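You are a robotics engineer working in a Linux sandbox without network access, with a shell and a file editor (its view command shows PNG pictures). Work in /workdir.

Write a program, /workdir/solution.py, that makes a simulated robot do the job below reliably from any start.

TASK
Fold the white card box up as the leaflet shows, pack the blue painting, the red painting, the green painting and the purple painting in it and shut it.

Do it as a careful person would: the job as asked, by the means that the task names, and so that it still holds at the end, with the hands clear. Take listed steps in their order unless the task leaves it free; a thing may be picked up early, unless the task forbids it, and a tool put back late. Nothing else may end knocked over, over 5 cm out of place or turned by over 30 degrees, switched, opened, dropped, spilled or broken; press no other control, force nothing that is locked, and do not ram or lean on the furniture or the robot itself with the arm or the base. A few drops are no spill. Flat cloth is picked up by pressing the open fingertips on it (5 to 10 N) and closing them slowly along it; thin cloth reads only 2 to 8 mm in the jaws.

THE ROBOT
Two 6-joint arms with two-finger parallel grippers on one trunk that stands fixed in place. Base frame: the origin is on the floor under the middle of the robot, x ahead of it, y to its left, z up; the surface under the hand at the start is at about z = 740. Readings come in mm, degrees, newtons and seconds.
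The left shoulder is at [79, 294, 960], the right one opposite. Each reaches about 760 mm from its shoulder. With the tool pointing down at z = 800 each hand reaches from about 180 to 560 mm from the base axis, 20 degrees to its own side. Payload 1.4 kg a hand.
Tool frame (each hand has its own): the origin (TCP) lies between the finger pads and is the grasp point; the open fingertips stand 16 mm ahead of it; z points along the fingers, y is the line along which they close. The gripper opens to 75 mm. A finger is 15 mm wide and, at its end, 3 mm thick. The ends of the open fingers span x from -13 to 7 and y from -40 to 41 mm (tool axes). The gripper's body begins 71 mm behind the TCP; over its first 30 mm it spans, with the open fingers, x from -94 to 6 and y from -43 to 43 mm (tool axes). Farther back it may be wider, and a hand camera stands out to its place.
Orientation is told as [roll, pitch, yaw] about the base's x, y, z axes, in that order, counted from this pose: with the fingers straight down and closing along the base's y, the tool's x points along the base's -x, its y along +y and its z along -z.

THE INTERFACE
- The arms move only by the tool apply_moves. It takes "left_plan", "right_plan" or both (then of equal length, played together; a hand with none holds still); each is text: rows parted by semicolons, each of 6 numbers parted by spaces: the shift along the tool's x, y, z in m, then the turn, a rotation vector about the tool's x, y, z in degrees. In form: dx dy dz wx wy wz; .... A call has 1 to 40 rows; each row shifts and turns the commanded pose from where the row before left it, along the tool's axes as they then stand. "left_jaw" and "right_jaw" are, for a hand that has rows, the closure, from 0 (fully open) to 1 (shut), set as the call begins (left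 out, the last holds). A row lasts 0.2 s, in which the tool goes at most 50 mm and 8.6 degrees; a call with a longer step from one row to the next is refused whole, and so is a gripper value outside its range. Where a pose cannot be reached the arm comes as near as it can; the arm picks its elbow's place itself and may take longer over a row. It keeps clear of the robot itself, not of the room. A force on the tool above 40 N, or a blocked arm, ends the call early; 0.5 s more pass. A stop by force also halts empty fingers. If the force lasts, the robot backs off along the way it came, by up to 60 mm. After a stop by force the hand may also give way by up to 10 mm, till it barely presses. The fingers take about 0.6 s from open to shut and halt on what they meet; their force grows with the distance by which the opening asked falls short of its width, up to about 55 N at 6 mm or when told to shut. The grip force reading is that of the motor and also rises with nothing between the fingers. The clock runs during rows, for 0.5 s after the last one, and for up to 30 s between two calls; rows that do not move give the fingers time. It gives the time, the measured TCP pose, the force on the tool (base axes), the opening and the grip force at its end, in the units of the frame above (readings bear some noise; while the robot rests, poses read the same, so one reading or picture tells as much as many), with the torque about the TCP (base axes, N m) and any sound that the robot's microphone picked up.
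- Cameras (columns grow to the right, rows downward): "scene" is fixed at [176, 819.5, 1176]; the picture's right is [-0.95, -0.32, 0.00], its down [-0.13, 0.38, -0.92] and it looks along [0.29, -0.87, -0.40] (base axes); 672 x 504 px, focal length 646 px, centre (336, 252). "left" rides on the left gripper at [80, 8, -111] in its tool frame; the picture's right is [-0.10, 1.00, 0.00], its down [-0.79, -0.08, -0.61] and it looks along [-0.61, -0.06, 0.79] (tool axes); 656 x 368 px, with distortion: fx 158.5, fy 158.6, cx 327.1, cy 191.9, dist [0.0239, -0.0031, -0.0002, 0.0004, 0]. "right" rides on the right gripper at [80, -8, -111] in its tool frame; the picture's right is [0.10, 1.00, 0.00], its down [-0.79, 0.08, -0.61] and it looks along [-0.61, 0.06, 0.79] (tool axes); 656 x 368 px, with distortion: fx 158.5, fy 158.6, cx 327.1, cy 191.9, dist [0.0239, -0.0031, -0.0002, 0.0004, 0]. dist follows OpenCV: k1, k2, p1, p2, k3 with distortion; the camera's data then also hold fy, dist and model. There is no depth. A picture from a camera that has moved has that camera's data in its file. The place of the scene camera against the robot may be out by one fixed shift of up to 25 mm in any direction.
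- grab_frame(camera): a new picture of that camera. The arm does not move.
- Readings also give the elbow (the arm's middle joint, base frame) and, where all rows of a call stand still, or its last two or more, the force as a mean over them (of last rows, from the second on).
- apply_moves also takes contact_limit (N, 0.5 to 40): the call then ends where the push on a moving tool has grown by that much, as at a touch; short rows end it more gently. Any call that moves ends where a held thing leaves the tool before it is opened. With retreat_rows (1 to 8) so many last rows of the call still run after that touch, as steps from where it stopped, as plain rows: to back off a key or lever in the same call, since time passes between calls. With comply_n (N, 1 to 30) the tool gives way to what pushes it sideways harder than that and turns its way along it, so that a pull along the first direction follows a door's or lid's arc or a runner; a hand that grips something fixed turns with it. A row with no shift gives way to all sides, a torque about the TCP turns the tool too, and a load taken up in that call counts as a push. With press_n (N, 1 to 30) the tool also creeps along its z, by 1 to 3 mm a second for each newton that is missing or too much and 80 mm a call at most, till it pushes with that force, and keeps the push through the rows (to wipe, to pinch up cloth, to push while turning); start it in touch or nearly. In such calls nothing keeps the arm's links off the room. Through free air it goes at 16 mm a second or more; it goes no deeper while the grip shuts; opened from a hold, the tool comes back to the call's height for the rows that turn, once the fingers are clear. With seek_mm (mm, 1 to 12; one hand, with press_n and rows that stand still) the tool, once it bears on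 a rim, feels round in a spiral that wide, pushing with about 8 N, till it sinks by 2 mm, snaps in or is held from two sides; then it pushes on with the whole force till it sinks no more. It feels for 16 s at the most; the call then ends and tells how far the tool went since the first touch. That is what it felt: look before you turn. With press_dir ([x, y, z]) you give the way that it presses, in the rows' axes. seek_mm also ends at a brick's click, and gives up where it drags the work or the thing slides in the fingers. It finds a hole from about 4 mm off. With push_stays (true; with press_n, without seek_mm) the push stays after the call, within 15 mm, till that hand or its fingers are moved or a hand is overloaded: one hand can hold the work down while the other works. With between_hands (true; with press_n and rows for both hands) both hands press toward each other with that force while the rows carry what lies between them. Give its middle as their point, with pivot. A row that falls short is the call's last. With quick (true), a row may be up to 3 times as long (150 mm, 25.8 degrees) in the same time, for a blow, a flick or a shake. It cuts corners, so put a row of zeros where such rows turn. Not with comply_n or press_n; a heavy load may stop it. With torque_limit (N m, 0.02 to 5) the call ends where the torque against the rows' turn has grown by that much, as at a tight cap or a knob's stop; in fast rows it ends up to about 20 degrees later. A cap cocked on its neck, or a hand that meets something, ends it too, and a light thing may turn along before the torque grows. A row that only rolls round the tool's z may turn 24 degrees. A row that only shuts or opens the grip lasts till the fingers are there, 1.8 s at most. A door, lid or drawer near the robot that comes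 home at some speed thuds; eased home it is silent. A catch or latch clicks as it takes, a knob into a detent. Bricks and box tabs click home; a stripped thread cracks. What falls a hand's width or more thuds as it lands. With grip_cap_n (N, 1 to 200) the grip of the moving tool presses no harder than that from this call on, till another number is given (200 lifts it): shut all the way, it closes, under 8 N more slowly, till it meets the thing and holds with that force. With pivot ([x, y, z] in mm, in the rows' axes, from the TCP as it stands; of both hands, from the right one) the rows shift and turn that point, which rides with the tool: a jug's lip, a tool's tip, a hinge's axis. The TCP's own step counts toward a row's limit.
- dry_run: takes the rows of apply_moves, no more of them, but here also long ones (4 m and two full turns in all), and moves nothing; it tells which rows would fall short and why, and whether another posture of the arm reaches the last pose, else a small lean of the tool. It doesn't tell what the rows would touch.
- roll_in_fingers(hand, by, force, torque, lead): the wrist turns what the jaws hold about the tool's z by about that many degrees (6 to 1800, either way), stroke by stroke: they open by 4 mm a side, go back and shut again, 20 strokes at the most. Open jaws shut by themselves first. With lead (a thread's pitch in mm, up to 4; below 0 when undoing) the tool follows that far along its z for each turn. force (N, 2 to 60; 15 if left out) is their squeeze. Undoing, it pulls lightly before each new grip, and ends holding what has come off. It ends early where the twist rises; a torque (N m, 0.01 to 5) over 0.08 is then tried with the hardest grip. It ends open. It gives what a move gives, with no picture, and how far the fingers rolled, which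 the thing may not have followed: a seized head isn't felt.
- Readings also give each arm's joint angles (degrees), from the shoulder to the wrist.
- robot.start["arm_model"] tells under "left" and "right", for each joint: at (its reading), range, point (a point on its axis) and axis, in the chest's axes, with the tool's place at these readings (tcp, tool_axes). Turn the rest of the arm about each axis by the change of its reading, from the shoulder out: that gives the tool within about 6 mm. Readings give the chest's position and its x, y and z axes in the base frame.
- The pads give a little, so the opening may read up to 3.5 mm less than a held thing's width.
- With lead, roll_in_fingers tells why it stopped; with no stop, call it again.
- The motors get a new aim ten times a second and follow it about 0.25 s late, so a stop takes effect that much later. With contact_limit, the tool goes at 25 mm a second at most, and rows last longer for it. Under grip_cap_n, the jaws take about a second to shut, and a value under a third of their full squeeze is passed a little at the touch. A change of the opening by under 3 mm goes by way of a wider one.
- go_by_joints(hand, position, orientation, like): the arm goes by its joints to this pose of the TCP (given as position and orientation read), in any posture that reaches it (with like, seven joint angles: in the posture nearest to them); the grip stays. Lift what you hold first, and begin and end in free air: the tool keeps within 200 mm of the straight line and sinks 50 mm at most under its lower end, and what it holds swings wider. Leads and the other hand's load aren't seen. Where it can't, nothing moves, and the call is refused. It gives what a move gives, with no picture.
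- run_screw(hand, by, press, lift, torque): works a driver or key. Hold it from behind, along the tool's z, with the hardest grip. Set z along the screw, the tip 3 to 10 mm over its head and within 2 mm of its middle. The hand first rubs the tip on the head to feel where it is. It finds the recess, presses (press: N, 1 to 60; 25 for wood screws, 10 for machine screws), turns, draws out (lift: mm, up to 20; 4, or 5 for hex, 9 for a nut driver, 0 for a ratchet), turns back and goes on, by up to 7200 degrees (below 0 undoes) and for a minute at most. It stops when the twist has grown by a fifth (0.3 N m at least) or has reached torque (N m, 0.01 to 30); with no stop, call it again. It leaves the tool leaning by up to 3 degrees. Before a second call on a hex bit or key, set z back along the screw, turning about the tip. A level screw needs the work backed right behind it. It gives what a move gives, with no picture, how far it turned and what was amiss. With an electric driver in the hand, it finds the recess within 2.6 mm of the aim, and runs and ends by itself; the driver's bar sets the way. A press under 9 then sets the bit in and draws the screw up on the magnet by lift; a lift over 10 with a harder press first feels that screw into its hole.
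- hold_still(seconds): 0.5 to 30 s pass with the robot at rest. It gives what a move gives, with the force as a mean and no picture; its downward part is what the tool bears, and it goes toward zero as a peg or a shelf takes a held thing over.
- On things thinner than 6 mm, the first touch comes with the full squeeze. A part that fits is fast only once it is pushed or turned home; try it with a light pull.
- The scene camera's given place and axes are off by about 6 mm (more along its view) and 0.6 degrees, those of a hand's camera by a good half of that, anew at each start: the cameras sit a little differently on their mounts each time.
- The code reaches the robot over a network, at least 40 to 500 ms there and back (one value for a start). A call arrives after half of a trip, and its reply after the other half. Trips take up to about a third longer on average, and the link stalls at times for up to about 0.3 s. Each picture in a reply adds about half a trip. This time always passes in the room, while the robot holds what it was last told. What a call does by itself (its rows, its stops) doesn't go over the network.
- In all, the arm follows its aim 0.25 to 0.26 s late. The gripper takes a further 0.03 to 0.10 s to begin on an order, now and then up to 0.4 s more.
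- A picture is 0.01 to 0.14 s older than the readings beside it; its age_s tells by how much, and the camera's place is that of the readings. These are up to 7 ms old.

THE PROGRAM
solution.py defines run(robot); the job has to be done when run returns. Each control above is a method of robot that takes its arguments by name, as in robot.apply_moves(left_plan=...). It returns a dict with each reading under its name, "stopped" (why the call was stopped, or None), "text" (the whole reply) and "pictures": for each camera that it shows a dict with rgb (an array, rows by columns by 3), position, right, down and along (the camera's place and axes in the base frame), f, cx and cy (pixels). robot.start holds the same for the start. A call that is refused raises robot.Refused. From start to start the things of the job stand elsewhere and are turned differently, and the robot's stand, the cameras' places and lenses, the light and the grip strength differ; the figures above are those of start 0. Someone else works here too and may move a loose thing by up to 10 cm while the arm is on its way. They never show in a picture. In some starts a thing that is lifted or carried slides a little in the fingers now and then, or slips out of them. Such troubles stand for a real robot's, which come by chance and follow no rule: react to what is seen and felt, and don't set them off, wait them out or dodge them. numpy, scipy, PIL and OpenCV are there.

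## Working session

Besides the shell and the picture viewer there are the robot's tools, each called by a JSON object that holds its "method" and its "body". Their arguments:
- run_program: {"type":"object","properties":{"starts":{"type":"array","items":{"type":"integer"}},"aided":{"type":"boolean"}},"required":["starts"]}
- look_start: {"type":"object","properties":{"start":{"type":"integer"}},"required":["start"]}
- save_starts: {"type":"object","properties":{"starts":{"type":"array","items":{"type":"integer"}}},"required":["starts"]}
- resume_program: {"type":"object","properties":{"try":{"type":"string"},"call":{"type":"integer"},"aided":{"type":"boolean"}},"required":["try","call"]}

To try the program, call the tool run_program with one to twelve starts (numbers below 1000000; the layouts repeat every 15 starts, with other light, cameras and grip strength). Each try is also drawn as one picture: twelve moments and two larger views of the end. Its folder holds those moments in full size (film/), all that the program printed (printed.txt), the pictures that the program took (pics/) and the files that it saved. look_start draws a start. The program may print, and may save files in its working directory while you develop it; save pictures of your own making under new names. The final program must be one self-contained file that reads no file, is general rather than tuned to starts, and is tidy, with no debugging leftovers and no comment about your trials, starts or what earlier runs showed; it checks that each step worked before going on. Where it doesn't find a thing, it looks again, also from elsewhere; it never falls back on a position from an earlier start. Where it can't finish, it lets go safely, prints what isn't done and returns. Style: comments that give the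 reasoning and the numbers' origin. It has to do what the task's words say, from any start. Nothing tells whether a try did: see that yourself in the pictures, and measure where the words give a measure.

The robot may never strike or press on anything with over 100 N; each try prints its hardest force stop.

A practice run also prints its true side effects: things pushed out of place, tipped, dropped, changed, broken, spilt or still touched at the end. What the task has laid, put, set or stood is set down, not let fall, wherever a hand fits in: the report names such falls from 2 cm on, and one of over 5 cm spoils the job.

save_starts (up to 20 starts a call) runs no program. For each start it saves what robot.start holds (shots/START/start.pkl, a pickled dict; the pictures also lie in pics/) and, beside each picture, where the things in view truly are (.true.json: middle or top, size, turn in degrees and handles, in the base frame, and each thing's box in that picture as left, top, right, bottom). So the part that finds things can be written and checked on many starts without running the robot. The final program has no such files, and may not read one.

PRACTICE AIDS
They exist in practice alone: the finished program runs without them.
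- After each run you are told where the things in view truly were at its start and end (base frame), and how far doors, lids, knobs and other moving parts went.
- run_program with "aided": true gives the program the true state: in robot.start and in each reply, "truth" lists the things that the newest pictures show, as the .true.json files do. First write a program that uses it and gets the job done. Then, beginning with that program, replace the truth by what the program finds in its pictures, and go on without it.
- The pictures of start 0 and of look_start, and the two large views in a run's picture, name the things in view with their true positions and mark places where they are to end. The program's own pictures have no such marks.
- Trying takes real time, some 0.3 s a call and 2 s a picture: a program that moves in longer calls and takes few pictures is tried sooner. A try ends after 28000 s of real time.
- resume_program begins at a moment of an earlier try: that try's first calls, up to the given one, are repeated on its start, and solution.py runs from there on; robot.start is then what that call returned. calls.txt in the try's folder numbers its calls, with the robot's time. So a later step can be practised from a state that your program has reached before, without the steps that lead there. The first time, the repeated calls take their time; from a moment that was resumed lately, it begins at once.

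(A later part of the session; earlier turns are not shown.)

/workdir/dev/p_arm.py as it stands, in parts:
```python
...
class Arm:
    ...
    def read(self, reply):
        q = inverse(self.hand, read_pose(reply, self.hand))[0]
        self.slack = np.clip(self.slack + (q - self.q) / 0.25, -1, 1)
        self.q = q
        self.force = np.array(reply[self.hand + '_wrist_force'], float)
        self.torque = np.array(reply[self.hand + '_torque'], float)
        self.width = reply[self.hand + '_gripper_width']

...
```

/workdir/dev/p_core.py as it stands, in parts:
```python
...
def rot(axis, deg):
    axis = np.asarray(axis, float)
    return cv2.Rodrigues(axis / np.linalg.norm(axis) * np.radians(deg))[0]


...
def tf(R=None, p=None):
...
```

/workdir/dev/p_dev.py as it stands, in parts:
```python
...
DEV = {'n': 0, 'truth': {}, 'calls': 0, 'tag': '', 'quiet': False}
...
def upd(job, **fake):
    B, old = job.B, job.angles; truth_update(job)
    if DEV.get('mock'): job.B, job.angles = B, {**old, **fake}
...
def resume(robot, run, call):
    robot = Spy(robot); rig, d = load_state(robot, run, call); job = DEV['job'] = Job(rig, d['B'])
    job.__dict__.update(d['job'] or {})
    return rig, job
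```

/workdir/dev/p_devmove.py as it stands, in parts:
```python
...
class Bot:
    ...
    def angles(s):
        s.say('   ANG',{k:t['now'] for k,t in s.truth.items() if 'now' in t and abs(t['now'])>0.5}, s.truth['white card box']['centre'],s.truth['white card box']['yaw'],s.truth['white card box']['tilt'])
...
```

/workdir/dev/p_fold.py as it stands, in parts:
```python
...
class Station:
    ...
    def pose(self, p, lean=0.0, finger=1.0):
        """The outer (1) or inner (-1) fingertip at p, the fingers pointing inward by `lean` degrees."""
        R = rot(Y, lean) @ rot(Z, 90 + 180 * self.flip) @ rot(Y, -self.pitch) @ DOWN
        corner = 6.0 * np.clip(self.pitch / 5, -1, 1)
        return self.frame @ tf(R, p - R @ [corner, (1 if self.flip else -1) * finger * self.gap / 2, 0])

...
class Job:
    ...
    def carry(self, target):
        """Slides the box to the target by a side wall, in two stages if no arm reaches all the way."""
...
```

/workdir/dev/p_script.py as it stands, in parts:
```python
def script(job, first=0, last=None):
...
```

```bash
cd /workdir/dev; cat p_lid.py p_dev.py p_script.py; cat e31.py | tail -20; cat e34.py lg.sh mk.sh
```

```text
    def raise_back(self, end=88.0):
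        """Lifts the lid, drives the shut fingers along the bench under the back wall's top and pushes it up."""
        frame = self.crease('back')
        hand = self.nearer(frame)
        s = station(self.rig[hand], frame, 0, [((215, 0, 6), 52), (on_lid(10, 40, 100), 52), ((40, 0, 3), 50), (behind(end), 50)])
        self.begin(hand, 0, [s.pose([215, 0, 56], 52), s.pose(on_lid(10, 40, 100), 52), s.pose(behind(end), 50)], [(0, 0), (0, -10), (0, -20)], coming=[{'back': a, 'lid': 30} for a in np.linspace(40, end, 7)])
        self.rig.move({hand: s.pose([215, 0, 8], 52)}, mm=8)
        self.work(hand, s.at([180, 0, 7], 52, -1.5 * X), mm=5)
        self.work(hand, [s.at(on_lid(wall, lid, r), 52, force * unit(wall + lid + 90)) for wall, lid, r, force in ((2, 12, 128, 1), (6, 30, 118, 1.2), (9, 50, 100, 1.4), (10, 62, 80, 1.8), (10, 63, 45, 2.5), (10, 60, 25, 2.5))], mm=7)
        self.work(hand, [s.at([58, 0, 12], 50, -X), s.at([56, 0, 2], 50, -X - Z)], mm=6, rest=1)
        self.work(hand, s.at([42, 0, 2], 50, -4 * X - 2 * Z), mm=3, rest=1)
        self.push_back(s, end)

    def push_back(self, s, end):
        hand = s.arm.hand
        self.sweep(s, lambda a: (behind(a), 50), lambda a: np.interp(a, [14, 50], [4, 5.5]) * unit(max(140, a + 90)), 5, end)
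        self.work(hand, [s.at(behind(65), 50, 2 * unit(155)), s.at(behind(45), 50), s.at([70, 0, 25], 52), s.at([130, 0, 45], 52), s.at([150, 0, 90], 45)], mm=7)
        self.let_go()

    def shut(self):
        """One hand props the front wall while the other brings the back wall and the lid over; then the first tucks the flap in."""
        back, front = self.crease('back'), self.crease('front')
        rear = self.nearer(back)
        fore, wall, lid = other(rear), self.angles['back'], self.angles['lid']
        first = on_lid(wall, lid, 52)
        k = station(self.rig[rear], back, 57, [((200, 0, 110), 52, -1), (first, 52, -1), (on_lid(90, 84, 42), 40, -1), (on_lid(90, 90, 42), 30, -1)])
        f = station(self.rig[fore], front, 0, [((30, 0, 80), 45), ((4, 0, 28), 45), ((20, 0, 31), 8)])
        self.rig.travel({rear: k.pose([200, 0, 110], 52, -1), fore: f.pose([30, 0, 80], 45)}, {rear: k.gap - 2, fore: 0})
        peek(self)
        self.rig.move({rear: [k.pose(first + 70 * X, 52, -1), k.pose(first + 12 * X, 52, -1)], fore: [f.pose([15, 0, 25], 45), f.pose([6, 0, 22], 45)]}, mm=9)
        for b, a, r, force, lean in ((0.7 * wall + 27, lid + 6, 52, 0.8, 52), (0.35 * wall + 58, lid + 13, 52, 1.6, 50), (90, lid / 2 + 32, 50, 2.6, 46), (90, 58, 47, 3.5, 44), (90, 73, 44, 4.5, 42), (90, 84, 42, 6, 40)):
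            push = force * unit(max(180, b + a + 80))
            self.rig.move({rear: k.at(on_lid(b, a, r), lean, push, -1), fore: f.at([3.5, 0, 22], 45, push[0] * X)}, mm=5, rest=1)
        self.rig.move({rear: k.at(on_lid(90, 84, 42), 40, -7 * Z, -1), fore: f.at([10, 0, 22], 45)}, mm=4)
        self.rig.move({fore: [f.at([45, 0, 25], 40), f.at([36, 0, 29], 8)]}, mm=9)
        self.tuck_flap(k, f)

    def tuck_flap(self, k, f):
        rear, fore = k.arm.hand, f.arm.hand
        peek(self)
        prop = k.tip()
        say('prop', prop)
        for x, z, lean, force, lift, press in ((22, 30, 8, 0, 0, 7), (17, 30, 8, 1.5, 0, 6), (13, 38, 8, 2.5, 3, 4), (7, 48, 9, 3, 6, 3), (-2, 50, 12, 3.5, 8, 2.5), (-10, 50, 15, 4, 9, 2.5), (-12, 50, 16, 4.5, 9, 2.5)):
            slid = k.tip()[0] - 1.5
            self.rig.move({fore: f.at([x - slid, 0, z], lean, -force * X), rear: k.at(prop, 40 + lift, -press * Z - 0.6 * force * X)}, mm=4, rest=1)
        for lift, press in ((5, 7), (1, 10), (-3, 13)):
            slid = k.tip()[0] - 1.5
            self.rig.move({fore: f.at([-9 - slid, 0, 50], 17, -4 * X + Z), rear: k.at(prop, 40 + lift, -press * Z - 2.5 * X)}, mm=4, deg=3, rest=1)
        self.rig.move({fore: [f.at([8, 0, 56], 17), f.at([50, 0, 80], 17)], rear: k.at(prop, 37, -13 * Z)}, mm=6)
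        self.rig.move({rear: k.at(prop, 34, -15 * Z)}, mm=4, rest=1)
        self.rig.move({rear: [k.at(prop + 3 * X, 40), k.at([20, 0, 60], 40), k.at([60, 0, 120], 30)]}, mm=8)

import pickle, os
np.set_printoptions(precision=1, suppress=True, linewidth=250)
LOG = open('log.txt', 'w')
DEV = {'n': 0, 'truth': {}, 'calls': 0, 'tag': '', 'quiet': False}
def say(*a):
    import re
    print(re.sub(r'\[ +', '[', re.sub(r' +', ' ', ' '.join(str(round(x, 2) if isinstance(x, float) else x) for x in a))), file=LOG, flush=True)
class Spy:
    def __init__(s, robot):
        s.r = robot; s.start = robot.start; s.Refused = robot.Refused; s.keep(robot.start)
    def keep(s, r):
        for t in r.get('truth', []) or []: DEV['truth'][t['name'].replace('white card box ', '')] = t
        DEV['fresh'] = [t['name'].replace('white card box ', '') for t in r.get('truth', []) or []]
        if 'left_position' in r: DEV['last'] = {k: v for k, v in r.items() if k not in ('pictures', 'truth')}
    def __getattr__(s, k):
        def f(**kw):
            r = getattr(s.r, k)(**kw); DEV['calls'] += 1; s.keep(r)
            if k == 'grab_frame': DEV['pic'] = r['pictures'][kw['camera']]
            return r
        return f
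TRUE_NAME = {'front wall': 'front', 'wall top': 'top', 'inner wall': 'inner', 'back wall': 'back', 'lid': 'lid', 'lid flap': 'flap'}
for _s, _t in (('left', 'L'), ('right', 'R')):
    TRUE_NAME.update({_s + ' side': 'side' + _t, _s + ' front ear': 'ear' + _t, _s + ' back ear': 'heel' + _t, _s + ' lid wing': 'wing' + _t})
def true_angles():
    return {TRUE_NAME[k]: t['now'] for k, t in DEV['truth'].items() if 'now' in t and k in TRUE_NAME}
def true_box():
    b = DEV['truth']['white card box']; return tf(rot(Z, b['yaw']), [*b['centre'][:2], TABLE])
def moved(k, v):
    seen = DEV.setdefault('shown', {})
    if abs(seen.get(k, 0) - v) < 0.9: return False
    seen[k] = v; return True
def changed(text):
    b = DEV['truth']['white card box']; v = np.r_[b['centre'], b['yaw'], b['tilt']]
    if np.abs(v - DEV.get('boxv', 0)).max() < 1.9: return ''
    DEV['boxv'] = v; return text
def truth_line():
    if 'white card box' not in DEV['truth']: return ''
    b = DEV['truth']['white card box']; fresh = [TRUE_NAME.get(k) for k in DEV['fresh']]
    return ' '.join('%s%s=%.1f' % (k, '' if k in fresh else '?', v) for k, v in true_angles().items() if moved(k, v)) + changed(' box(%.0f %.0f %.0f y%.0f t%.0f)' % (*b['centre'], b['yaw'], b['tilt']))
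def note(rig, plans, reply):
    save_state(rig, DEV['calls'])
    extra = [l for l in reply['text'].split('\n') if not l.startswith(('stops so far', 'time_s', 'left_', 'right_', 'left joints', 'right joints', 'chest'))]
    if not DEV['quiet']:
        Bi = inv(DEV['job'].B if 'job' in DEV and DEV['job'].B is not None else DEV.get('B', np.eye(4)))
        R = Bi[:3, :3]; r0 = lambda v: np.round(v).astype(int); line = truth_line()
        if line.strip() or not DEV.get('brief'):
            say('#%d' % DEV['calls'], DEV['tag'], *['%s%s e%s F%s w%.0f' % (h[0], r0(ap(Bi, rig[h].pose[:3, 3])), r0(R @ (rig[h].pose[:3, 3] - rig[h].goal[:3, 3])), r0(R @ rig[h].force), rig[h].width) for h in plans if not (DEV.get('job') and DEV['job'].held and DEV['job'].held[0] == h and len(plans) > 1)], line)
    if extra: say('   TEXT #%d' % DEV['calls'], str(extra)[:200])
def check(hand, q, room):
    if room < 0 and DEV.get('warned') != DEV['calls']:
        DEV['warned'] = DEV['calls']; say('   REACH', hand, q, room)
def shot(rig, camera, view):
    job = DEV.get('job'); save_state(rig, DEV['calls'])
    pickle.dump(dict(pic=DEV['pic'], cam=camera, pose=view.pose, tag=DEV['tag'], truth=dict(DEV['truth']), ang=true_angles(), fresh=[TRUE_NAME.get(k) for k in DEV['fresh']],
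                     B=job.B if job else DEV.get('B'), est=dict(job.angles) if job else None, tips={h: rig[h].pose for h in HANDS}, widths={h: rig[h].width for h in HANDS}), open('snap_%03d.pkl' % DEV['calls'], 'wb'))
    line = truth_line()
    if not DEV['quiet'] and (line.strip() or not DEV.get('brief')): say('#%d look' % DEV['calls'], camera, line)
def save_state(rig, name):
    os.makedirs('st', exist_ok=True); job = DEV.get('job')
    pickle.dump(dict(arms={h: rig[h].__dict__ for h in HANDS}, truth=DEV['truth'], calls=DEV['calls'], B=DEV.get('B'), job={k: v for k, v in job.__dict__.items() if k not in ('rig', 'robot')} if job else None), open('st/%s.pkl' % name, 'wb'))
def load_state(robot, run, call):
    import glob
    d = pickle.load(open(glob.glob('/workdir/runs/%03d_*/st/%d.pkl' % (run, call))[0], 'rb')); rig = Rig.__new__(Rig); rig.robot = robot; rig.heard = ''; rig.arms = {}
    for h in HANDS:
        rig.arms[h] = Arm.__new__(Arm); rig.arms[h].__dict__.update(d['arms'][h]); rig.arms[h].push = np.r_[rig.arms[h].push, 0, 0, 0][:6]
    DEV['truth'] = {**d['truth'], **DEV['truth']}; DEV['calls'] = d['calls']
    return rig, d
def clearance(rig, qs):
    cmd = {h: q + rig[h].effort(q, p) / STIFFNESS for h, (q, p) in qs.items()}; qs = {h: v[0] for h, v in qs.items()}
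    cam = min(ap(forward(h, qs[h])[0], [(105, 0, -108), (-94, 43, -71), (-94, -43, -71)])[:, 2].min() for h in HANDS) - TABLE
    return min(apart(qs), apart(cmd)), cam, min(trunk_room(h, Q[h]) for h in HANDS for Q in (qs, cmd)), min((np.minimum(Q[h] - LIMITS[:, 0], LIMITS[:, 1] - Q[h])).min() for h in HANDS for Q in (qs, cmd)), min(Q[h][2] - 28.8 for h in HANDS for Q in (qs, cmd))
_play = Rig.play
def play(self, plans, jaws=None, **o):
    n = max(len(p) for p in plans.values())
    g = np.min([clearance(self, {h: plans[h][min(i, len(plans[h]) - 1)] if h in plans else (self[h].aim, self[h].push) for h in HANDS}) for i in list(range(0, n, 2)) + [n - 1]], 0)
    M = DEV.setdefault('min', {}); M[DEV['tag']] = np.minimum(g, M.get(DEV['tag'], 999))
    if g[0] < 12 or g[1] < 12 or g[2] < 10:
        qs = {h: plans[h][-1] if h in plans else (self[h].aim, self[h].push) for h in HANDS}
        D = cdist(*(balls(h, qs[h][0] + self[h].effort(*qs[h]) / STIFFNESS) for h in HANDS)) - BALLS[:, 4] - BALLS[:, 4:]
        i, j = np.unravel_index(D.argmin(), D.shape)
        say('   CLOSE hands %.0f body-table %.0f trunk %.0f' % tuple(g[:3]), DEV['tag'], DEV['calls'], BALLS[i].astype(int), BALLS[j].astype(int))
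    return _play(self, plans, jaws, **o)
Rig.play = play
def true_painting(job, colour):
    t = DEV['truth'][colour + ' painting']
    return job.true0 @ tf(rot(Z, t['yaw']), [*t['centre'][:2], t['foot_top_z'][0]])
def pose(x, y, yaw, z=0):
    return tf(rot(Z, yaw), [x, y, TABLE + z])
def upd(job, **fake):
    B, old = job.B, job.angles; truth_update(job)
    if DEV.get('mock'): job.B, job.angles = B, {**old, **fake}
def look(job):
    job.rig.look('scene')
def peek(job, hands=HANDS):
    if not DEV.get('mock'):
        for h in hands: job.rig.look(h)
        job.rig.look('scene')
def truth_update(job):
    look(job); job.angles = {k: v for k, v in true_angles().items()}
    if 'true0' not in job.__dict__: job.true0 = job.B @ inv(true_box())
    job.B = job.true0 @ true_box()
def resume(robot, run, call):
    robot = Spy(robot); rig, d = load_state(robot, run, call); job = DEV['job'] = Job(rig, d['B'])
    job.__dict__.update(d['job'] or {})
    return rig, job
def script(job, first=0, last=None):
    def park():
        for c,hand,t in (('blue','left',pose(330,410,0)),('green','left',pose(440,410,0)),('red','right',pose(330,-410,0)),('purple','right',pose(440,-410,0))):
            job.shift_painting(hand,true_painting(job,c),t,25)
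    def need(k,v): assert DEV.get('mock') or job.angles[k]>v,(k,job.angles[k])
    fold=job.fold
    def pack():
        for c,hand,x,z in (('blue','left',-39.5,3),('red','right',39.5,3),('green','left',-39.5,19),('purple','right',39.5,19)):
            job.shift_painting(hand,true_painting(job,c),job.B@tf(None,[x,0,z]),62)
    steps=[('park',park,{}),
      ('crackR',lambda:job.crack('sideR','sideL',43.1,183),dict(sideR=6)),
      ('crackL',lambda:job.crack('sideL','sideR',43.1,183),dict(sideL=6)),
      ('sideR',lambda:fold('sideR',43.1,4.0,148,[(-48.5,0)]),dict(sideR=81)),
      ('sideL',lambda:fold('sideL',43.1,4.0,148,[(48.5,0)]),dict(sideL=81)),
      ('carryR',lambda:job.carry(pose(450,50,-122)),{}),
      ('earR',lambda:job.tuck('earR'),dict(earR=85)),
      ('heelR',lambda:job.tuck('heelR',175),dict(heelR=92)),
      ('carryL',lambda:job.carry(pose(450,-50,-58)),{}),
      ('earL',lambda:job.tuck('earL'),dict(earL=85)),
      ('heelL',lambda:job.tuck('heelL',175),dict(heelL=92)),
      ('carryH',lambda:job.carry(pose(420,80,-65)),{}),
      ('heave',lambda:job.heave('front',[(30,-86),(45,-86)],'left','sideL',20),dict(front=7)),
      ('carryF',lambda:job.carry(pose(385,-50,5)),{}),
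      ('crease',job.crease_roll,dict(front=14,top=44,inner=2)),
      ('roll',job.roll_front,dict(front=89,top=89,inner=90,sideR=89,sideL=89)),
      ('carryW',lambda:job.carry(pose(310,0,-90)),{}),
      ('crackwR',lambda:job.crack('wingR','wingL',35.2,174,189),dict(wingR=6)),
      ('crackwL',lambda:job.crack('wingL','wingR',35.2,174,189),dict(wingL=6)),
      ('wingR',lambda:fold('wingR',35.2,4.4,174,[(-48,189)],189),dict(wingR=95)),
      ('wingL',lambda:fold('wingL',35.2,4.4,174,[(48,189)],189),dict(wingL=95)),
      ('carryP',lambda:job.carry(pose(430,-180,18)),{}),
      ('heaveP',lambda:job.heave('flap',[(x,254) for x in (-30,0,30)],'right','sideL',20,42),dict(flap=10)),
      ('flap',lambda:fold('flap',35.7,3.6,100,[(x,160) for x in (-30,0,30)],0,8),dict(flap=47)),
      ('back',job.raise_back,dict(back=38,lid=17)),
      ('carryK',lambda:job.carry(pose(420,0,-90)),{}),
      ('pack',pack,{}),
      ('carryS',lambda:job.carry(pose(400,-40,0)),{}),
      ('shut',job.shut,dict(back=89,lid=89,flap=87))]
    names=[s[0] for s in steps]
    for tag,do,want in steps[names.index(first) if first else 0:]:
        DEV['tag']=tag; do(); upd(job,**want); say('== done',tag,DEV['calls'])
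        if tag==last: return
        for k,v in want.items():
            if k!='inner' or v>10: need(k,v-max(4,v/5) if v>10 else 2)
      ('wingR',lambda:fold('wingR',35.2,5.5,174,[(-48,189)],189),dict(wingR=95)),
      ('wingL',lambda:fold('wingL',35.2,5.5,174,[(48,189)],189),dict(wingL=95)),
      ('carryP',lambda:job.carry(pose(430,-180,18)),{}),
      ('heaveP',lambda:job.heave('flap',[(x,263) for x in (-30,0,30)],'right','sideL',20,50),dict(flap=15)),
      ('flap',lambda:fold('flap',35.7,5,98,[(x,160) for x in (-30,0,30)],0,22),dict(flap=47)),
      ('back',job.raise_back,dict(back=44,lid=28))]
    names=[s[0] for s in steps]
    for tag,do,want in steps[names.index(first) if first else 0:]:
        DEV['tag']=tag; do(); upd(job,**want); say('== done',tag,DEV['calls'])
        for k,v in want.items():
            if k!='inner' or v>10: need(k,v-max(4,v/5) if v>10 else 2)
def run(robot):
    DEV['brief']=True
    if DEV.get('mock'):
        rig,job=resume(robot,12,31)
    else:
        robot=Spy(robot); rig=Rig(robot)
        B=find_blank([View(p) for p in robot.start['pictures'].values()]); DEV['B']=B
        B=calibrate(rig,B); job=DEV['job']=Job(rig,B)
    upd(job); script(job)
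def run(robot):
    rig,job=resume(robot,61,547); upd(job); 
    if DEV.get('mock'): job.angles.update(back=36,lid=16)
    script(job,'shut')
#!/bin/bash
# lg.sh [from-call] [to-call] : tail of the newest log
f=$(ls -d /workdir/runs/* | tail -1); [ -n "$RUN" ] && f=$(ls -d /workdir/runs/$RUN* | tail -1)
awk -v a=${1:-0} -v b=${2:-99999} '/^#/{n=substr($1,2)+0} n>=a&&n<=b' $f/log.txt | grep -v '^survey' | sed 's/\[0 0 0\] F/ F/' | cut -c1-${W:-190}; tail -5 $f/printed.txt
#!/bin/bash
cd /workdir/dev; cat p_core.py p_see.py p_arm.py p_cal.py p_fold.py p_lid.py p_dev.py "$@" > ../solution.py; python3 -m py_compile ../solution.py
```

```bash
cd /workdir; dev/lg.sh 547 | cut -c1-190; ls runs/062_start13 runs/062_start13/pics | head -60; cat dev/sheet.py dev/lib.py
```

```text
#548 look scene earL=89.6 top=78.7 inner=100.1 front=89.4 sideL=88.5 earR?=89.8 sideR=88.4 heelL=88.6 heelR=88.6 back=36.2 wingL?=97.4 lid=16.1 wingR=97.4 flap?=47.2 box(410 -53 741 y-1 t0)
#549 shut l[-3 287 85] e[-3 0 -3] F[-2 -1 0] w55 r[1 -100 79] e[1 0 -1] F[2 0 -1] w0 
#550 look left 
#551 look right 
#552 look scene 
#553 shut l[-3 167 40] e[-4 0 -5] F[1 2 -3] w55 r[1 -76 25] e[0 1 2] F[1 -1 0] w0 
#554 shut l[-6 128 57] e[-6 -1 -6] F[0 0 -1] w54 r[-3 -72 24] e[-3 1 2] F[0 -1 0] w0 back=55.0 lid=18.0
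#555 shut l[-6 93 65] e[-6 -2 -6] F[0 1 -1] w54 r[-3 -71 23] e[-2 1 1] F[-2 -1 1] w0 back=77.0 lid=22.1
#556 shut l[-5 60 57] e[-5 2 -7] F[-1 3 1] w54 r[-3 -71 23] e[-3 1 1] F[-1 -2 1] w0 heelL=90.1 heelR=90.1 back=90.6 lid=41.8
#557 shut l[-5 51 47] e[-5 1 -4] F[-1 3 3] w55 r[-3 -71 23] e[-2 1 1] F[-2 -2 0] w0 lid=59.6
#558 shut l[-5 50 45] e[-5 2 5] F[-1 6 8] w55 r[-3 -71 23] e[-2 1 1] F[-1 -2 2] w0 lid=62.5
#559 shut l[-6 49 45] e[-5 0 12] F[-2 6 11] w55 r[-2 -71 24] e[-1 0 2] F[-1 -1 0] w0 
#560 shut l[-5 49 45] e[-4 1 12] F[-1 3 13] w55 r[-1 -80 23] e[-1 -1 1] F[-2 1 1] w0 lid=63.9
#561 shut r[1 -106 32] e[1 1 3] F[-2 0 1] w0 
#562 look left 
#563 look right 
#564 look scene 
prop [0.8 5.2 25.4]
#565 shut r[2 -91 33] e[2 0 3] F[-2 -1 0] w0 l[-4 49 45] e[0 0 2] F[2 1 8] w55 
#566 shut r[1 -87 32] e[1 0 2] F[-1 -4 0] w0 l[-5 50 46] e[0 1 2] F[0 5 7] w55 lid=62.5 flap=52.4
#567 shut r[1 -83 37] e[1 -1 0] F[1 -4 -1] w0 l[-6 49 46] e[0 1 1] F[-1 4 4] w55 lid=59.5 flap=57.6
#568 shut r[1 -75 48] e[1 2 0] F[0 -4 -2] w0 l[-6 50 49] e[-1 0 3] F[1 3 4] w55 lid=54.3 flap=62.2
#569 shut r[2 -65 51] e[2 3 1] F[2 -3 0] w0 l[-6 51 51] e[-1 1 4] F[1 4 4] w55 lid=50.0 flap=73.7
#570 shut r[2 -55 53] e[2 4 3] F[2 -4 0] w0 l[-6 52 52] e[-1 1 5] F[0 5 4] w55 lid=46.9 flap=83.3
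#571 shut r[2 -52 51] e[2 5 1] F[2 -4 -1] w0 l[-6 51 52] e[-1 0 5] F[1 7 5] w55 flap=88.1
#572 shut r[1 -58 50] e[2 2 0] F[0 -3 -2] w0 l[-6 52 52] e[-1 1 6] F[-1 6 9] w55 lid=49.6 flap=76.5
#573 shut r[1 -59 51] e[1 0 1] F[0 -5 -2] w0 l[-6 52 52] e[-1 3 8] F[0 7 13] w55 flap=74.2
#574 shut r[1 -63 50] e[1 -3 0] F[-3 -7 -2] w0 l[-7 51 54] e[-1 4 11] F[0 9 16] w55 lid=51.3 flap=70.0
#575 shut r[-2 -119 78] e[-2 -1 -2] F[1 0 0] w0 l[-4 47 46] e[2 2 3] F[2 3 14] w55 lid=64.1 flap=37.2
#576 shut l[-5 47 46] e[-1 -1 5] F[0 6 17] w55 
#577 shut l[-6 102 127] e[-5 -1 -6] F[1 -1 -1] w54 back=50.8 lid=36.1 box(407 -82 741 y-2 t0)
#578 look scene 
== done shut 578
                           ~~~~^^^^^^^^^^^^^^^^^^^^^^^^^^^^^^^
  File "solution.py", line 1331, in need
    def need(k,v): assert DEV.get('mock') or job.angles[k]>v,(k,job.angles[k])
                          ^^^^^^^^^^^^^^^^^^^^^^^^^^^^^^^^^^
AssertionError: ('back', 50.8)
runs/062_start13:
calls.txt
film
film.png
log.txt
pics
printed.txt
snap_548.pkl
snap_550.pkl
snap_551.pkl
snap_552.pkl
snap_562.pkl
snap_563.pkl
snap_564.pkl
snap_578.pkl
solution.py
st

runs/062_start13/pics:
610_scene.json
610_scene.png
611_scene.json
611_scene.png
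613_left.json
613_left.png
614_right.json
614_right.png
615_scene.json
615_scene.png
625_left.json
625_left.png
626_right.json
626_right.png
627_scene.json
627_scene.png
641_scene.json
641_scene.png
import sys,glob,cv2,numpy as np
# sheet.py run cols scale file-patterns...
run=glob.glob('/workdir/runs/%03d_*'%int(sys.argv[1]))[0]; cols=int(sys.argv[2]); sc=float(sys.argv[3])
fs=[]
for p in sys.argv[4:]: fs+=sorted(glob.glob(run+'/pics/'+p+'.png'))
ims=[]
for f in fs:
    im=cv2.imread(f); im=cv2.resize(im,None,fx=sc,fy=sc,interpolation=cv2.INTER_CUBIC if sc>1 else cv2.INTER_AREA); cv2.putText(im,f.split('/')[-1][:-4],(5,18),0,0.6,(0,255,255),2); ims.append(im)
H=max(i.shape[0] for i in ims);W=max(i.shape[1] for i in ims)
S=np.zeros((H*((len(ims)+cols-1)//cols),W*cols,3),np.uint8)
for k,im in enumerate(ims): S[k//cols*H:k//cols*H+im.shape[0],k%cols*W:k%cols*W+im.shape[1]]=im
cv2.imwrite('/tmp/a.png',S); print(len(fs),S.shape)
import sys,pickle,glob,json; sys.path.insert(0,'/workdir/dev')
for _p in ['p_core.py','p_see.py','p_arm.py','p_cal.py']: exec(open('/workdir/dev/'+_p).read())
np.set_printoptions(precision=2,suppress=True,linewidth=200)
def overlay(view,C,angles,sc=2):
    im=cv2.resize(view.rgb,None,fx=sc,fy=sc,interpolation=cv2.INTER_CUBIC)
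    uv,n,_=visible_edges(view,C,angles)
    for u in uv: cv2.circle(im,(int((u[0]+.5)*sc),int((u[1]+.5)*sc)),1,(255,0,0),-1)
    return im[...,::-1].copy()
```

```bash
cd /workdir; python3 dev/sheet.py 62 2 1.3 '625_left' '626_right' '627_scene' '641_scene'; python3 -c "
import pickle
d=pickle.load(open('runs/062_start13/snap_564.pkl','rb'))
for k,t in d['truth'].items():
    if 'paint' in k or k=='white card box': print(k,t)
"
```

```text
4 (1310, 1748, 3)
white card box {'name': 'white card box', 'centre': [411.0, -52.0, 741.0], 'size': [183.0, 138.0, 3.0], 'yaw': -2.0, 'tilt': 0, 'foot_top_z': [740.0, 743.0]}
blue painting {'name': 'blue painting', 'centre': [361.0, -52.0, 751.0], 'size': [70.0, 50.0, 16.0], 'yaw': 180.0, 'tilt': 0, 'foot_top_z': [742.0, 759.0]}
red painting {'name': 'red painting', 'centre': [431.0, -52.0, 751.0], 'size': [70.0, 50.0, 16.0], 'yaw': 180.0, 'tilt': 0, 'foot_top_z': [743.0, 759.0]}
green painting {'name': 'green painting', 'centre': [360.0, -53.0, 766.0], 'size': [70.0, 50.0, 16.0], 'yaw': 179.0, 'tilt': 1, 'foot_top_z': [757.0, 774.0]}
purple painting {'name': 'purple painting', 'centre': [450.0, -51.0, 767.0], 'size': [70.0, 50.0, 16.0], 'yaw': -2.0, 'tilt': 0, 'foot_top_z': [759.0, 775.0]}
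```

View /tmp/a.png

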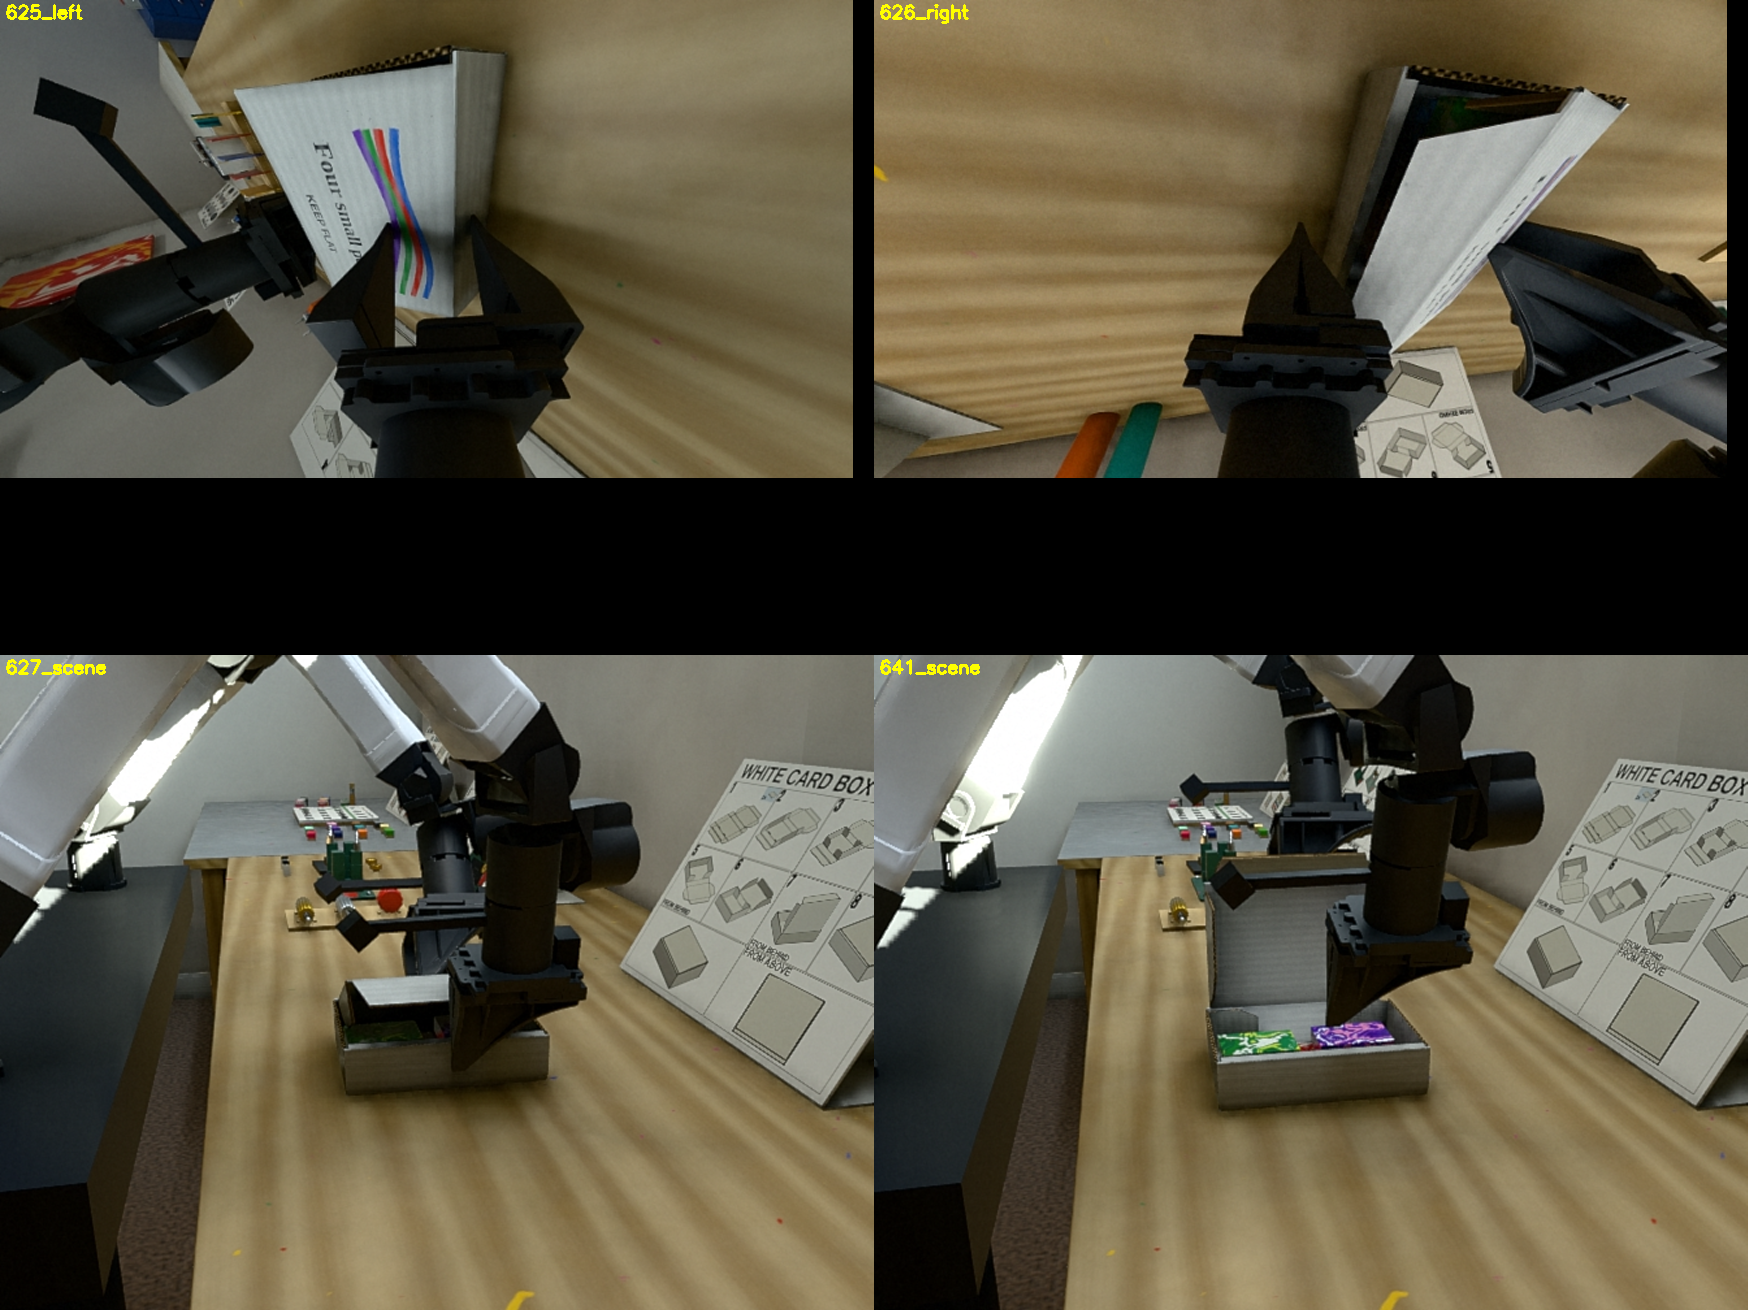

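```bash
cd /workdir; RUN=061 dev/lg.sh 482 547 | cut -c1-170; python3 -c "
import pickle,glob
for f in sorted(glob.glob('runs/061_start13/snap_*.pkl')):
    d=pickle.load(open(f,'rb'))
    if d['cam']=='scene': print(f[-7:-4],[(k[:3],t['centre'],t['yaw']) for k,t in d['truth'].items() if 'paint' in k or k=='white card box'])
"
```

```text
#496 pack l[-39 -4 4] e[1 -4 -1] F[0 -1 0] w60 back=34.8 box(425 -7 741 y-91 t0)
grip 45.5
grip 45.8
grip 46.1
== done pack 538
#543 carryS r[97 7 23] e[3 1 2] F[1 -1 1] w3 box(426 -12 744 y-92 t1)
#544 carryS r[31 76 24] e[-2 4 3] F[0 0 -2] w3 box(409 -48 743 y-1 t1)
#545 carryS r[29 77 26] e[-1 7 4] F[2 -1 0] w30 box(409 -48 741 y-1 t0)
== done carryS 547
                           ~~~~^^^^^^^^^^^^^^^^^^^^^^^^^^^^^^^
  File "solution.py", line 1331, in need
    def need(k,v): assert DEV.get('mock') or job.angles[k]>v,(k,job.angles[k])
                          ^^^^^^^^^^^^^^^^^^^^^^^^^^^^^^^^^^
AssertionError: ('back', 51.5)
473 [('whi', [425.0, -183.0, 741.0], 16.0), ('blu', [336.0, 407.0, 748.0], 180.0), ('red', [327.0, -411.0, 748.0], -1.0), ('gre', [447.0, 405.0, 748.0], 180.0), ('pur', [434.0, -410.0, 748.0], 180.0)]
476 [('whi', [425.0, -183.0, 741.0], 16.0), ('blu', [336.0, 407.0, 748.0], 180.0), ('red', [327.0, -411.0, 748.0], -1.0), ('gre', [447.0, 405.0, 748.0], 180.0), ('pur', [434.0, -410.0, 748.0], 180.0)]
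482 [('whi', [421.0, -8.0, 741.0], -91.0), ('blu', [336.0, 407.0, 748.0], 180.0), ('red', [327.0, -411.0, 748.0], -1.0), ('gre', [447.0, 405.0, 748.0], 180.0), ('pur', [434.0, -410.0, 748.0], 180.0)]
485 [('whi', [421.0, -8.0, 741.0], -91.0), ('blu', [336.0, 407.0, 748.0], 180.0), ('red', [327.0, -411.0, 748.0], -1.0), ('gre', [447.0, 405.0, 748.0], 180.0), ('pur', [434.0, -410.0, 748.0], 180.0)]
500 [('whi', [425.0, -7.0, 741.0], -91.0), ('blu', [420.0, 31.0, 751.0], 89.0), ('red', [327.0, -411.0, 748.0], -1.0), ('gre', [447.0, 405.0, 748.0], 180.0), ('pur', [434.0, -410.0, 748.0], 180.0)]
512 [('whi', [425.0, -7.0, 741.0], -91.0), ('blu', [420.0, 31.0, 751.0], 89.0), ('red', [419.0, -45.0, 751.0], 89.0), ('gre', [447.0, 405.0, 748.0], 180.0), ('pur', [434.0, -410.0, 748.0], 180.0)]
527 [('whi', [425.0, -7.0, 741.0], -91.0), ('blu', [420.0, 31.0, 751.0], 89.0), ('red', [419.0, -45.0, 751.0], 89.0), ('gre', [417.0, 30.0, 767.0], 89.0), ('pur', [434.0, -410.0, 748.0], 180.0)]
538 [('whi', [425.0, -7.0, 741.0], -91.0), ('blu', [420.0, 31.0, 751.0], 89.0), ('red', [421.0, -45.0, 751.0], 89.0), ('gre', [417.0, 30.0, 767.0], 89.0), ('pur', [420.0, -49.0, 767.0], -91.0)]
541 [('whi', [425.0, -7.0, 741.0], -91.0), ('blu', [420.0, 31.0, 751.0], 89.0), ('red', [421.0, -45.0, 751.0], 89.0), ('gre', [417.0, 30.0, 767.0], 89.0), ('pur', [420.0, -49.0, 767.0], -91.0)]
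547 [('whi', [409.0, -48.0, 741.0], -1.0), ('blu', [358.0, -54.0, 751.0], 179.0), ('red', [428.0, -52.0, 751.0], 179.0), ('gre', [362.0, -56.0, 767.0], 180.0), ('pur', [453.0, -54.0, 767.0], 2.0)]
551 [('whi', [409.0, -48.0, 741.0], -1.0), ('blu', [358.0, -54.0, 751.0], 179.0), ('red', [428.0, -52.0, 751.0], 179.0), ('gre', [362.0, -56.0, 767.0], 180.0), ('pur', [453.0, -54.0, 767.0], 2.0)]
567 [('whi', [411.0, -55.0, 741.0], -3.0), ('blu', [360.0, -60.0, 751.0], 178.0), ('red', [430.0, -60.0, 751.0], 178.0), ('gre', [364.0, -63.0, 767.0], 178.0), ('pur', [455.0, -62.0, 767.0], 0.0)]
580 [('whi', [413.0, -88.0, 741.0], -1.0), ('blu', [360.0, -60.0, 751.0], 178.0), ('red', [433.0, -93.0, 751.0], 180.0), ('gre', [367.0, -98.0, 767.0], 179.0), ('pur', [457.0, -95.0, 767.0], 2.0)]
```

```bash
cd /workdir/dev
python3 - <<'E'
s=open('p_script.py').read()
s=s.replace("""(('blue','left',-39.5,3),('red','right',39.5,3),('green','left',-39.5,19),('purple','right',39.5,19))""","""(('blue','left',-36,3),('red','right',36,3),('green','left',-36,19),('purple','right',36,19))""")
s=s.replace("job.B@tf(None,[x,0,z]),62)","job.B@tf(rot(Z,90),[x,2,z]),62)")
s=s.replace("""      ('carryK',lambda:job.carry(pose(420,0,-90)),{}),
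      ('pack',pack,{}),
      ('carryS',lambda:job.carry(pose(400,-40,0)),{}),
""","""      ('carryS',lambda:job.carry(pose(400,-40,0)),{}),
      ('pack',pack,{}),
""")
open('p_script.py','w').write(s)
E
cat > e35.py <<'E'
def run(robot):
    rig,job=resume(robot,60,472); upd(job); 
    if DEV.get('mock'): job.angles.update(back=36,lid=16)
    script(job,'carryS')
E
./mk.sh p_script.py e35.py; cat mock.py; python3 mock.py; cat /tmp/mock/log.txt | grep -v '^#' | head -30
```

```text
# offline: runs solution.py against a robot that lands exactly on its aim; prints warnings only
import os,sys,pickle,gc,numpy as np
os.makedirs('/tmp/mock',exist_ok=True); os.chdir('/tmp/mock')
G={'__name__':'sol'}; exec(compile(open('/workdir/solution.py').read(),'solution.py','exec'),G)
class M:
    Refused=RuntimeError
    start=pickle.load(open('/workdir/shots/%s/start.pkl'%(sys.argv[1] if len(sys.argv)>1 else 13),'rb'))
    w={'left':75,'right':75}
    def rep(s):
        rig=G['DEV']['job'].rig; r={'time_s':0,'text':'','stopped':None,'pictures':s.start['pictures']}
        for h in G['HANDS']:
            T=G['forward'](h,rig[h].aim)[0]
            r[h+'_position']=T[:3,3]-G['TIP']*T[:3,2]; r[h+'_orientation']=G['Ro'].from_matrix(T[:3,:3]@G['DOWN']).as_euler('xyz',degrees=True)
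            r[h+'_wrist_force']=-rig[h].push[:3]; r[h+'_torque']=[0,0,0]; r[h+'_gripper_width']=s.w[h]; r[h+'_finger_force']=0
        return r
    def apply_moves(s,**k):
        for h in s.w:
            if h+'_jaw' in k: s.w[h]=75*(1-k[h+'_jaw'])
        return s.rep()
    def grab_frame(s,camera): return s.rep()
    def hold_still(s,seconds): return s.rep()
    def go_by_joints(s,**k): return s.rep()
G['DEV']['mock']=True
try: G['run'](M())
finally:
    L=open('log.txt').read().split('\n'); print(len(L),'lines'); last=''
    for k,v in G['DEV'].get('min',{}).items(): print('%-14s hands %3.0f table %3.0f trunk %3.0f joints %3.0f reach %3.0f'%(k,*v))
143 lines
carryS         hands 158 table  88 trunk  76 joints  29 reach  71
pack           hands  75 table  70 trunk  77 joints  18 reach  27
shut           hands  17 table  40 trunk 111 joints  18 reach  27
 TEXT #474 ['']
 TEXT #475 ['']
 TEXT #476 ['']
 TEXT #477 ['']
 TEXT #478 ['']
 TEXT #479 ['']
== done carryS 480
 TEXT #481 ['']
 TEXT #482 ['']
 TEXT #483 ['']
 TEXT #484 ['']
grip 0.0
 TEXT #485 ['']
 TEXT #486 ['']
 TEXT #487 ['']
 TEXT #488 ['']
 TEXT #489 ['']
 TEXT #490 ['']
 TEXT #491 ['']
 TEXT #492 ['']
 TEXT #493 ['']
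grip 0.0
 TEXT #494 ['']
 TEXT #495 ['']
 TEXT #496 ['']
 TEXT #497 ['']
 TEXT #498 ['']
 TEXT #499 ['']
 TEXT #500 ['']
 TEXT #501 ['']
```

{"method": "resume_program", "body": {"try": "060_start13", "call": 472, "aided": true}}

```text
start 13: the program crashed; ended at 1021 s after 71 calls; force stops 0; side effects: none; picture: runs/063_start13/film.png
truly, at the start (base frame, mm): white card box middle [405.0, -11.0, 741.0], turned -105.0 degrees; blue painting middle [413.0, 195.0, 748.0], turned -118.0 degrees; white card box inside top [407.0, -11.0, 743.0], turned -105.0 degrees; red painting middle [397.0, -276.0, 748.0], turned 41.0 degrees; green painting middle [638.0, 208.0, 748.0], turned 61.0 degrees; purple painting middle [588.0, -276.0, 748.0], turned 140.0 degrees; white card box left front ear middle [345.0, 122.0, 741.0], turned to -0.0 degrees (shut 90.0, open 0.0); white card box wall top middle [294.0, 19.0, 741.0], turned to -0.0 degrees (shut 90.0, open 0.0); white card box inner wall middle [270.0, 25.0, 741.0], turned to 0.0 degrees (shut 90.0, open 0.0); white card box front wall middle [318.0, 12.0, 741.0], turned to -0.0 degrees (shut 90.0, open 0.0); white card box left side middle [435.0, 98.0, 741.0], turned to 0.0 degrees (shut 90.0, open 0.0); white card box right front ear middle [287.0, -96.0, 741.0], turned to -0.0 degrees (shut 90.0, open 0.0); white card box right side middle [376.0, -120.0, 741.0], turned to 0.0 degrees (shut 90.0, open 0.0); white card box left back ear middle [522.0, 75.0, 741.0], turned to 0.0 degrees (shut 90.0, open 0.0); white card box right back ear middle [463.0, -143.0, 741.0], turned to 0.0 degrees (shut 90.0, open 0.0); white card box back wall middle [493.0, -34.0, 741.0], turned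 to -0.0 degrees (shut 90.0, open 0.0)
truly, at the end (base frame, mm): white card box middle [222.0, -293.0, 741.0], turned -18.0 degrees; blue painting middle [364.0, -43.0, 748.0], turned 89.0 degrees; red painting middle [433.0, -39.0, 748.0], turned 89.0 degrees; green painting middle [362.0, -42.0, 764.0], turned 89.0 degrees; purple painting middle [431.0, -42.0, 764.0], turned -91.0 degrees; white card box wall top middle [202.0, -356.0, 785.0], turned to 78.7 degrees (shut 90.0, open 0.0); white card box front wall middle [201.0, -359.0, 763.0], turned to 89.4 degrees (shut 90.0, open 0.0); white card box lid middle [265.0, -161.0, 821.0], turned to 17.1 degrees (shut 90.0, open 0.0); white card box lid flap middle [274.0, -130.0, 891.0], turned to 47.3 degrees (shut 90.0, open 0.0); white card box right side middle [310.0, -321.0, 763.0], turned to 88.5 degrees (shut 90.0, open 0.0); white card box left lid wing middle [180.0, -146.0, 833.0], turned to 97.4 degrees (shut 90.0, open 0.0); white card box right lid wing middle [342.0, -198.0, 833.0], turned to 97.4 degrees (shut 90.0, open 0.0); white card box back wall middle [248.0, -211.0, 755.0], turned to 38.6 degrees (shut 90.0, open 0.0); white card box right back ear middle [307.0, -250.0, 764.0], turned to 88.2 degrees (shut 90.0, open 0.0); yellow divider middle [323.0, -625.0, 785.0], turned -90.0 degrees; red divider middle [365.0, -625.0, 785.0], turned -90.0 degrees
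truly, parts that move: white card box left front ear turns from 90 (shut) to 0 (open) degrees: -0 at the start, -0 to 89.7 on the way, 89.7 at the end; white card box wall top turns from 90 (shut) to 0 (open) degrees: -0 at the start, -0 to 78.7 on the way, 78.7 at the end; white card box inner wall turns from 90 (shut) to 0 (open) degrees: 0 at the start, 0 to 100.1 on the way, 100.1 at the end; white card box front wall turns from 90 (shut) to 0 (open) degrees: -0 at the start, -0 to 89.4 on the way, 89.4 at the end; white card box left side turns from 90 (shut) to 0 (open) degrees: 0 at the start, 0 to 88.4 on the way, 88.4 at the end; white card box right front ear turns from 90 (shut) to 0 (open) degrees: -0 at the start, -0 to -0 on the way, -0 at the end; white card box right side turns from 90 (shut) to 0 (open) degrees: 0 at the start, 0 to 88.5 on the way, 88.5 at the end; white card box left back ear turns from 90 (shut) to 0 (open) degrees: 0 at the start, 0 to 88.8 on the way, 88.5 at the end
Traceback (most recent call last):
  File "solution.py", line 1373, in run
    script(job,'carryS')
    ~~~~~~^^^^^^^^^^^^^^
  File "solution.py", line 1366, in script
    DEV['tag']=tag; do(); upd(job,**want); say('== done',tag,DEV['calls'])
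                    ~~^^
  File "solution.py", line 1199, in shut
    self.rig.move({rear: [k.pose(first + 70 * X, 52, -1), k.pose(first + 12 * X, 52, -1)], fore: [f.pose([15, 0, 25], 45), f.pose([6, 0, 22], 45)]}, mm=9)
    ~~~~~~~~~~~~~^^^^^^^^^^^^^^^^^^^^^^^^^^^^^^^^^^^^^^^^^^^^^^^^^^^^^^^^^^^^^^^^^^^^^^^^^^^^^^^^^^^^^^^^^^^^^^^^^^^^^^^^^^^^^^^^^^^^^^^^^^^^^^^^^^^^^^^^^
  File "solution.py", line 615, in move
    self.play({h: plan + plan[-1:] * rest for h, plan in plans.items()}, jaws, **options)
    ~~~~~~~~~^^^^^^^^^^^^^^^^^^^^^^^^^^^^^^^^^^^^^^^^^^^^^^^^^^^^^^^^^^^^^^^^^^^^^^^^^^^^
  File "solution.py", line 1303, in play
    return _play(self, plans, jaws, **o)
  File "solution.py", line 594, in play
    raise Stopped(reply['stopped'] or 'a place is out of reach')
<run_path>.Stopped: a place is out of reach
```

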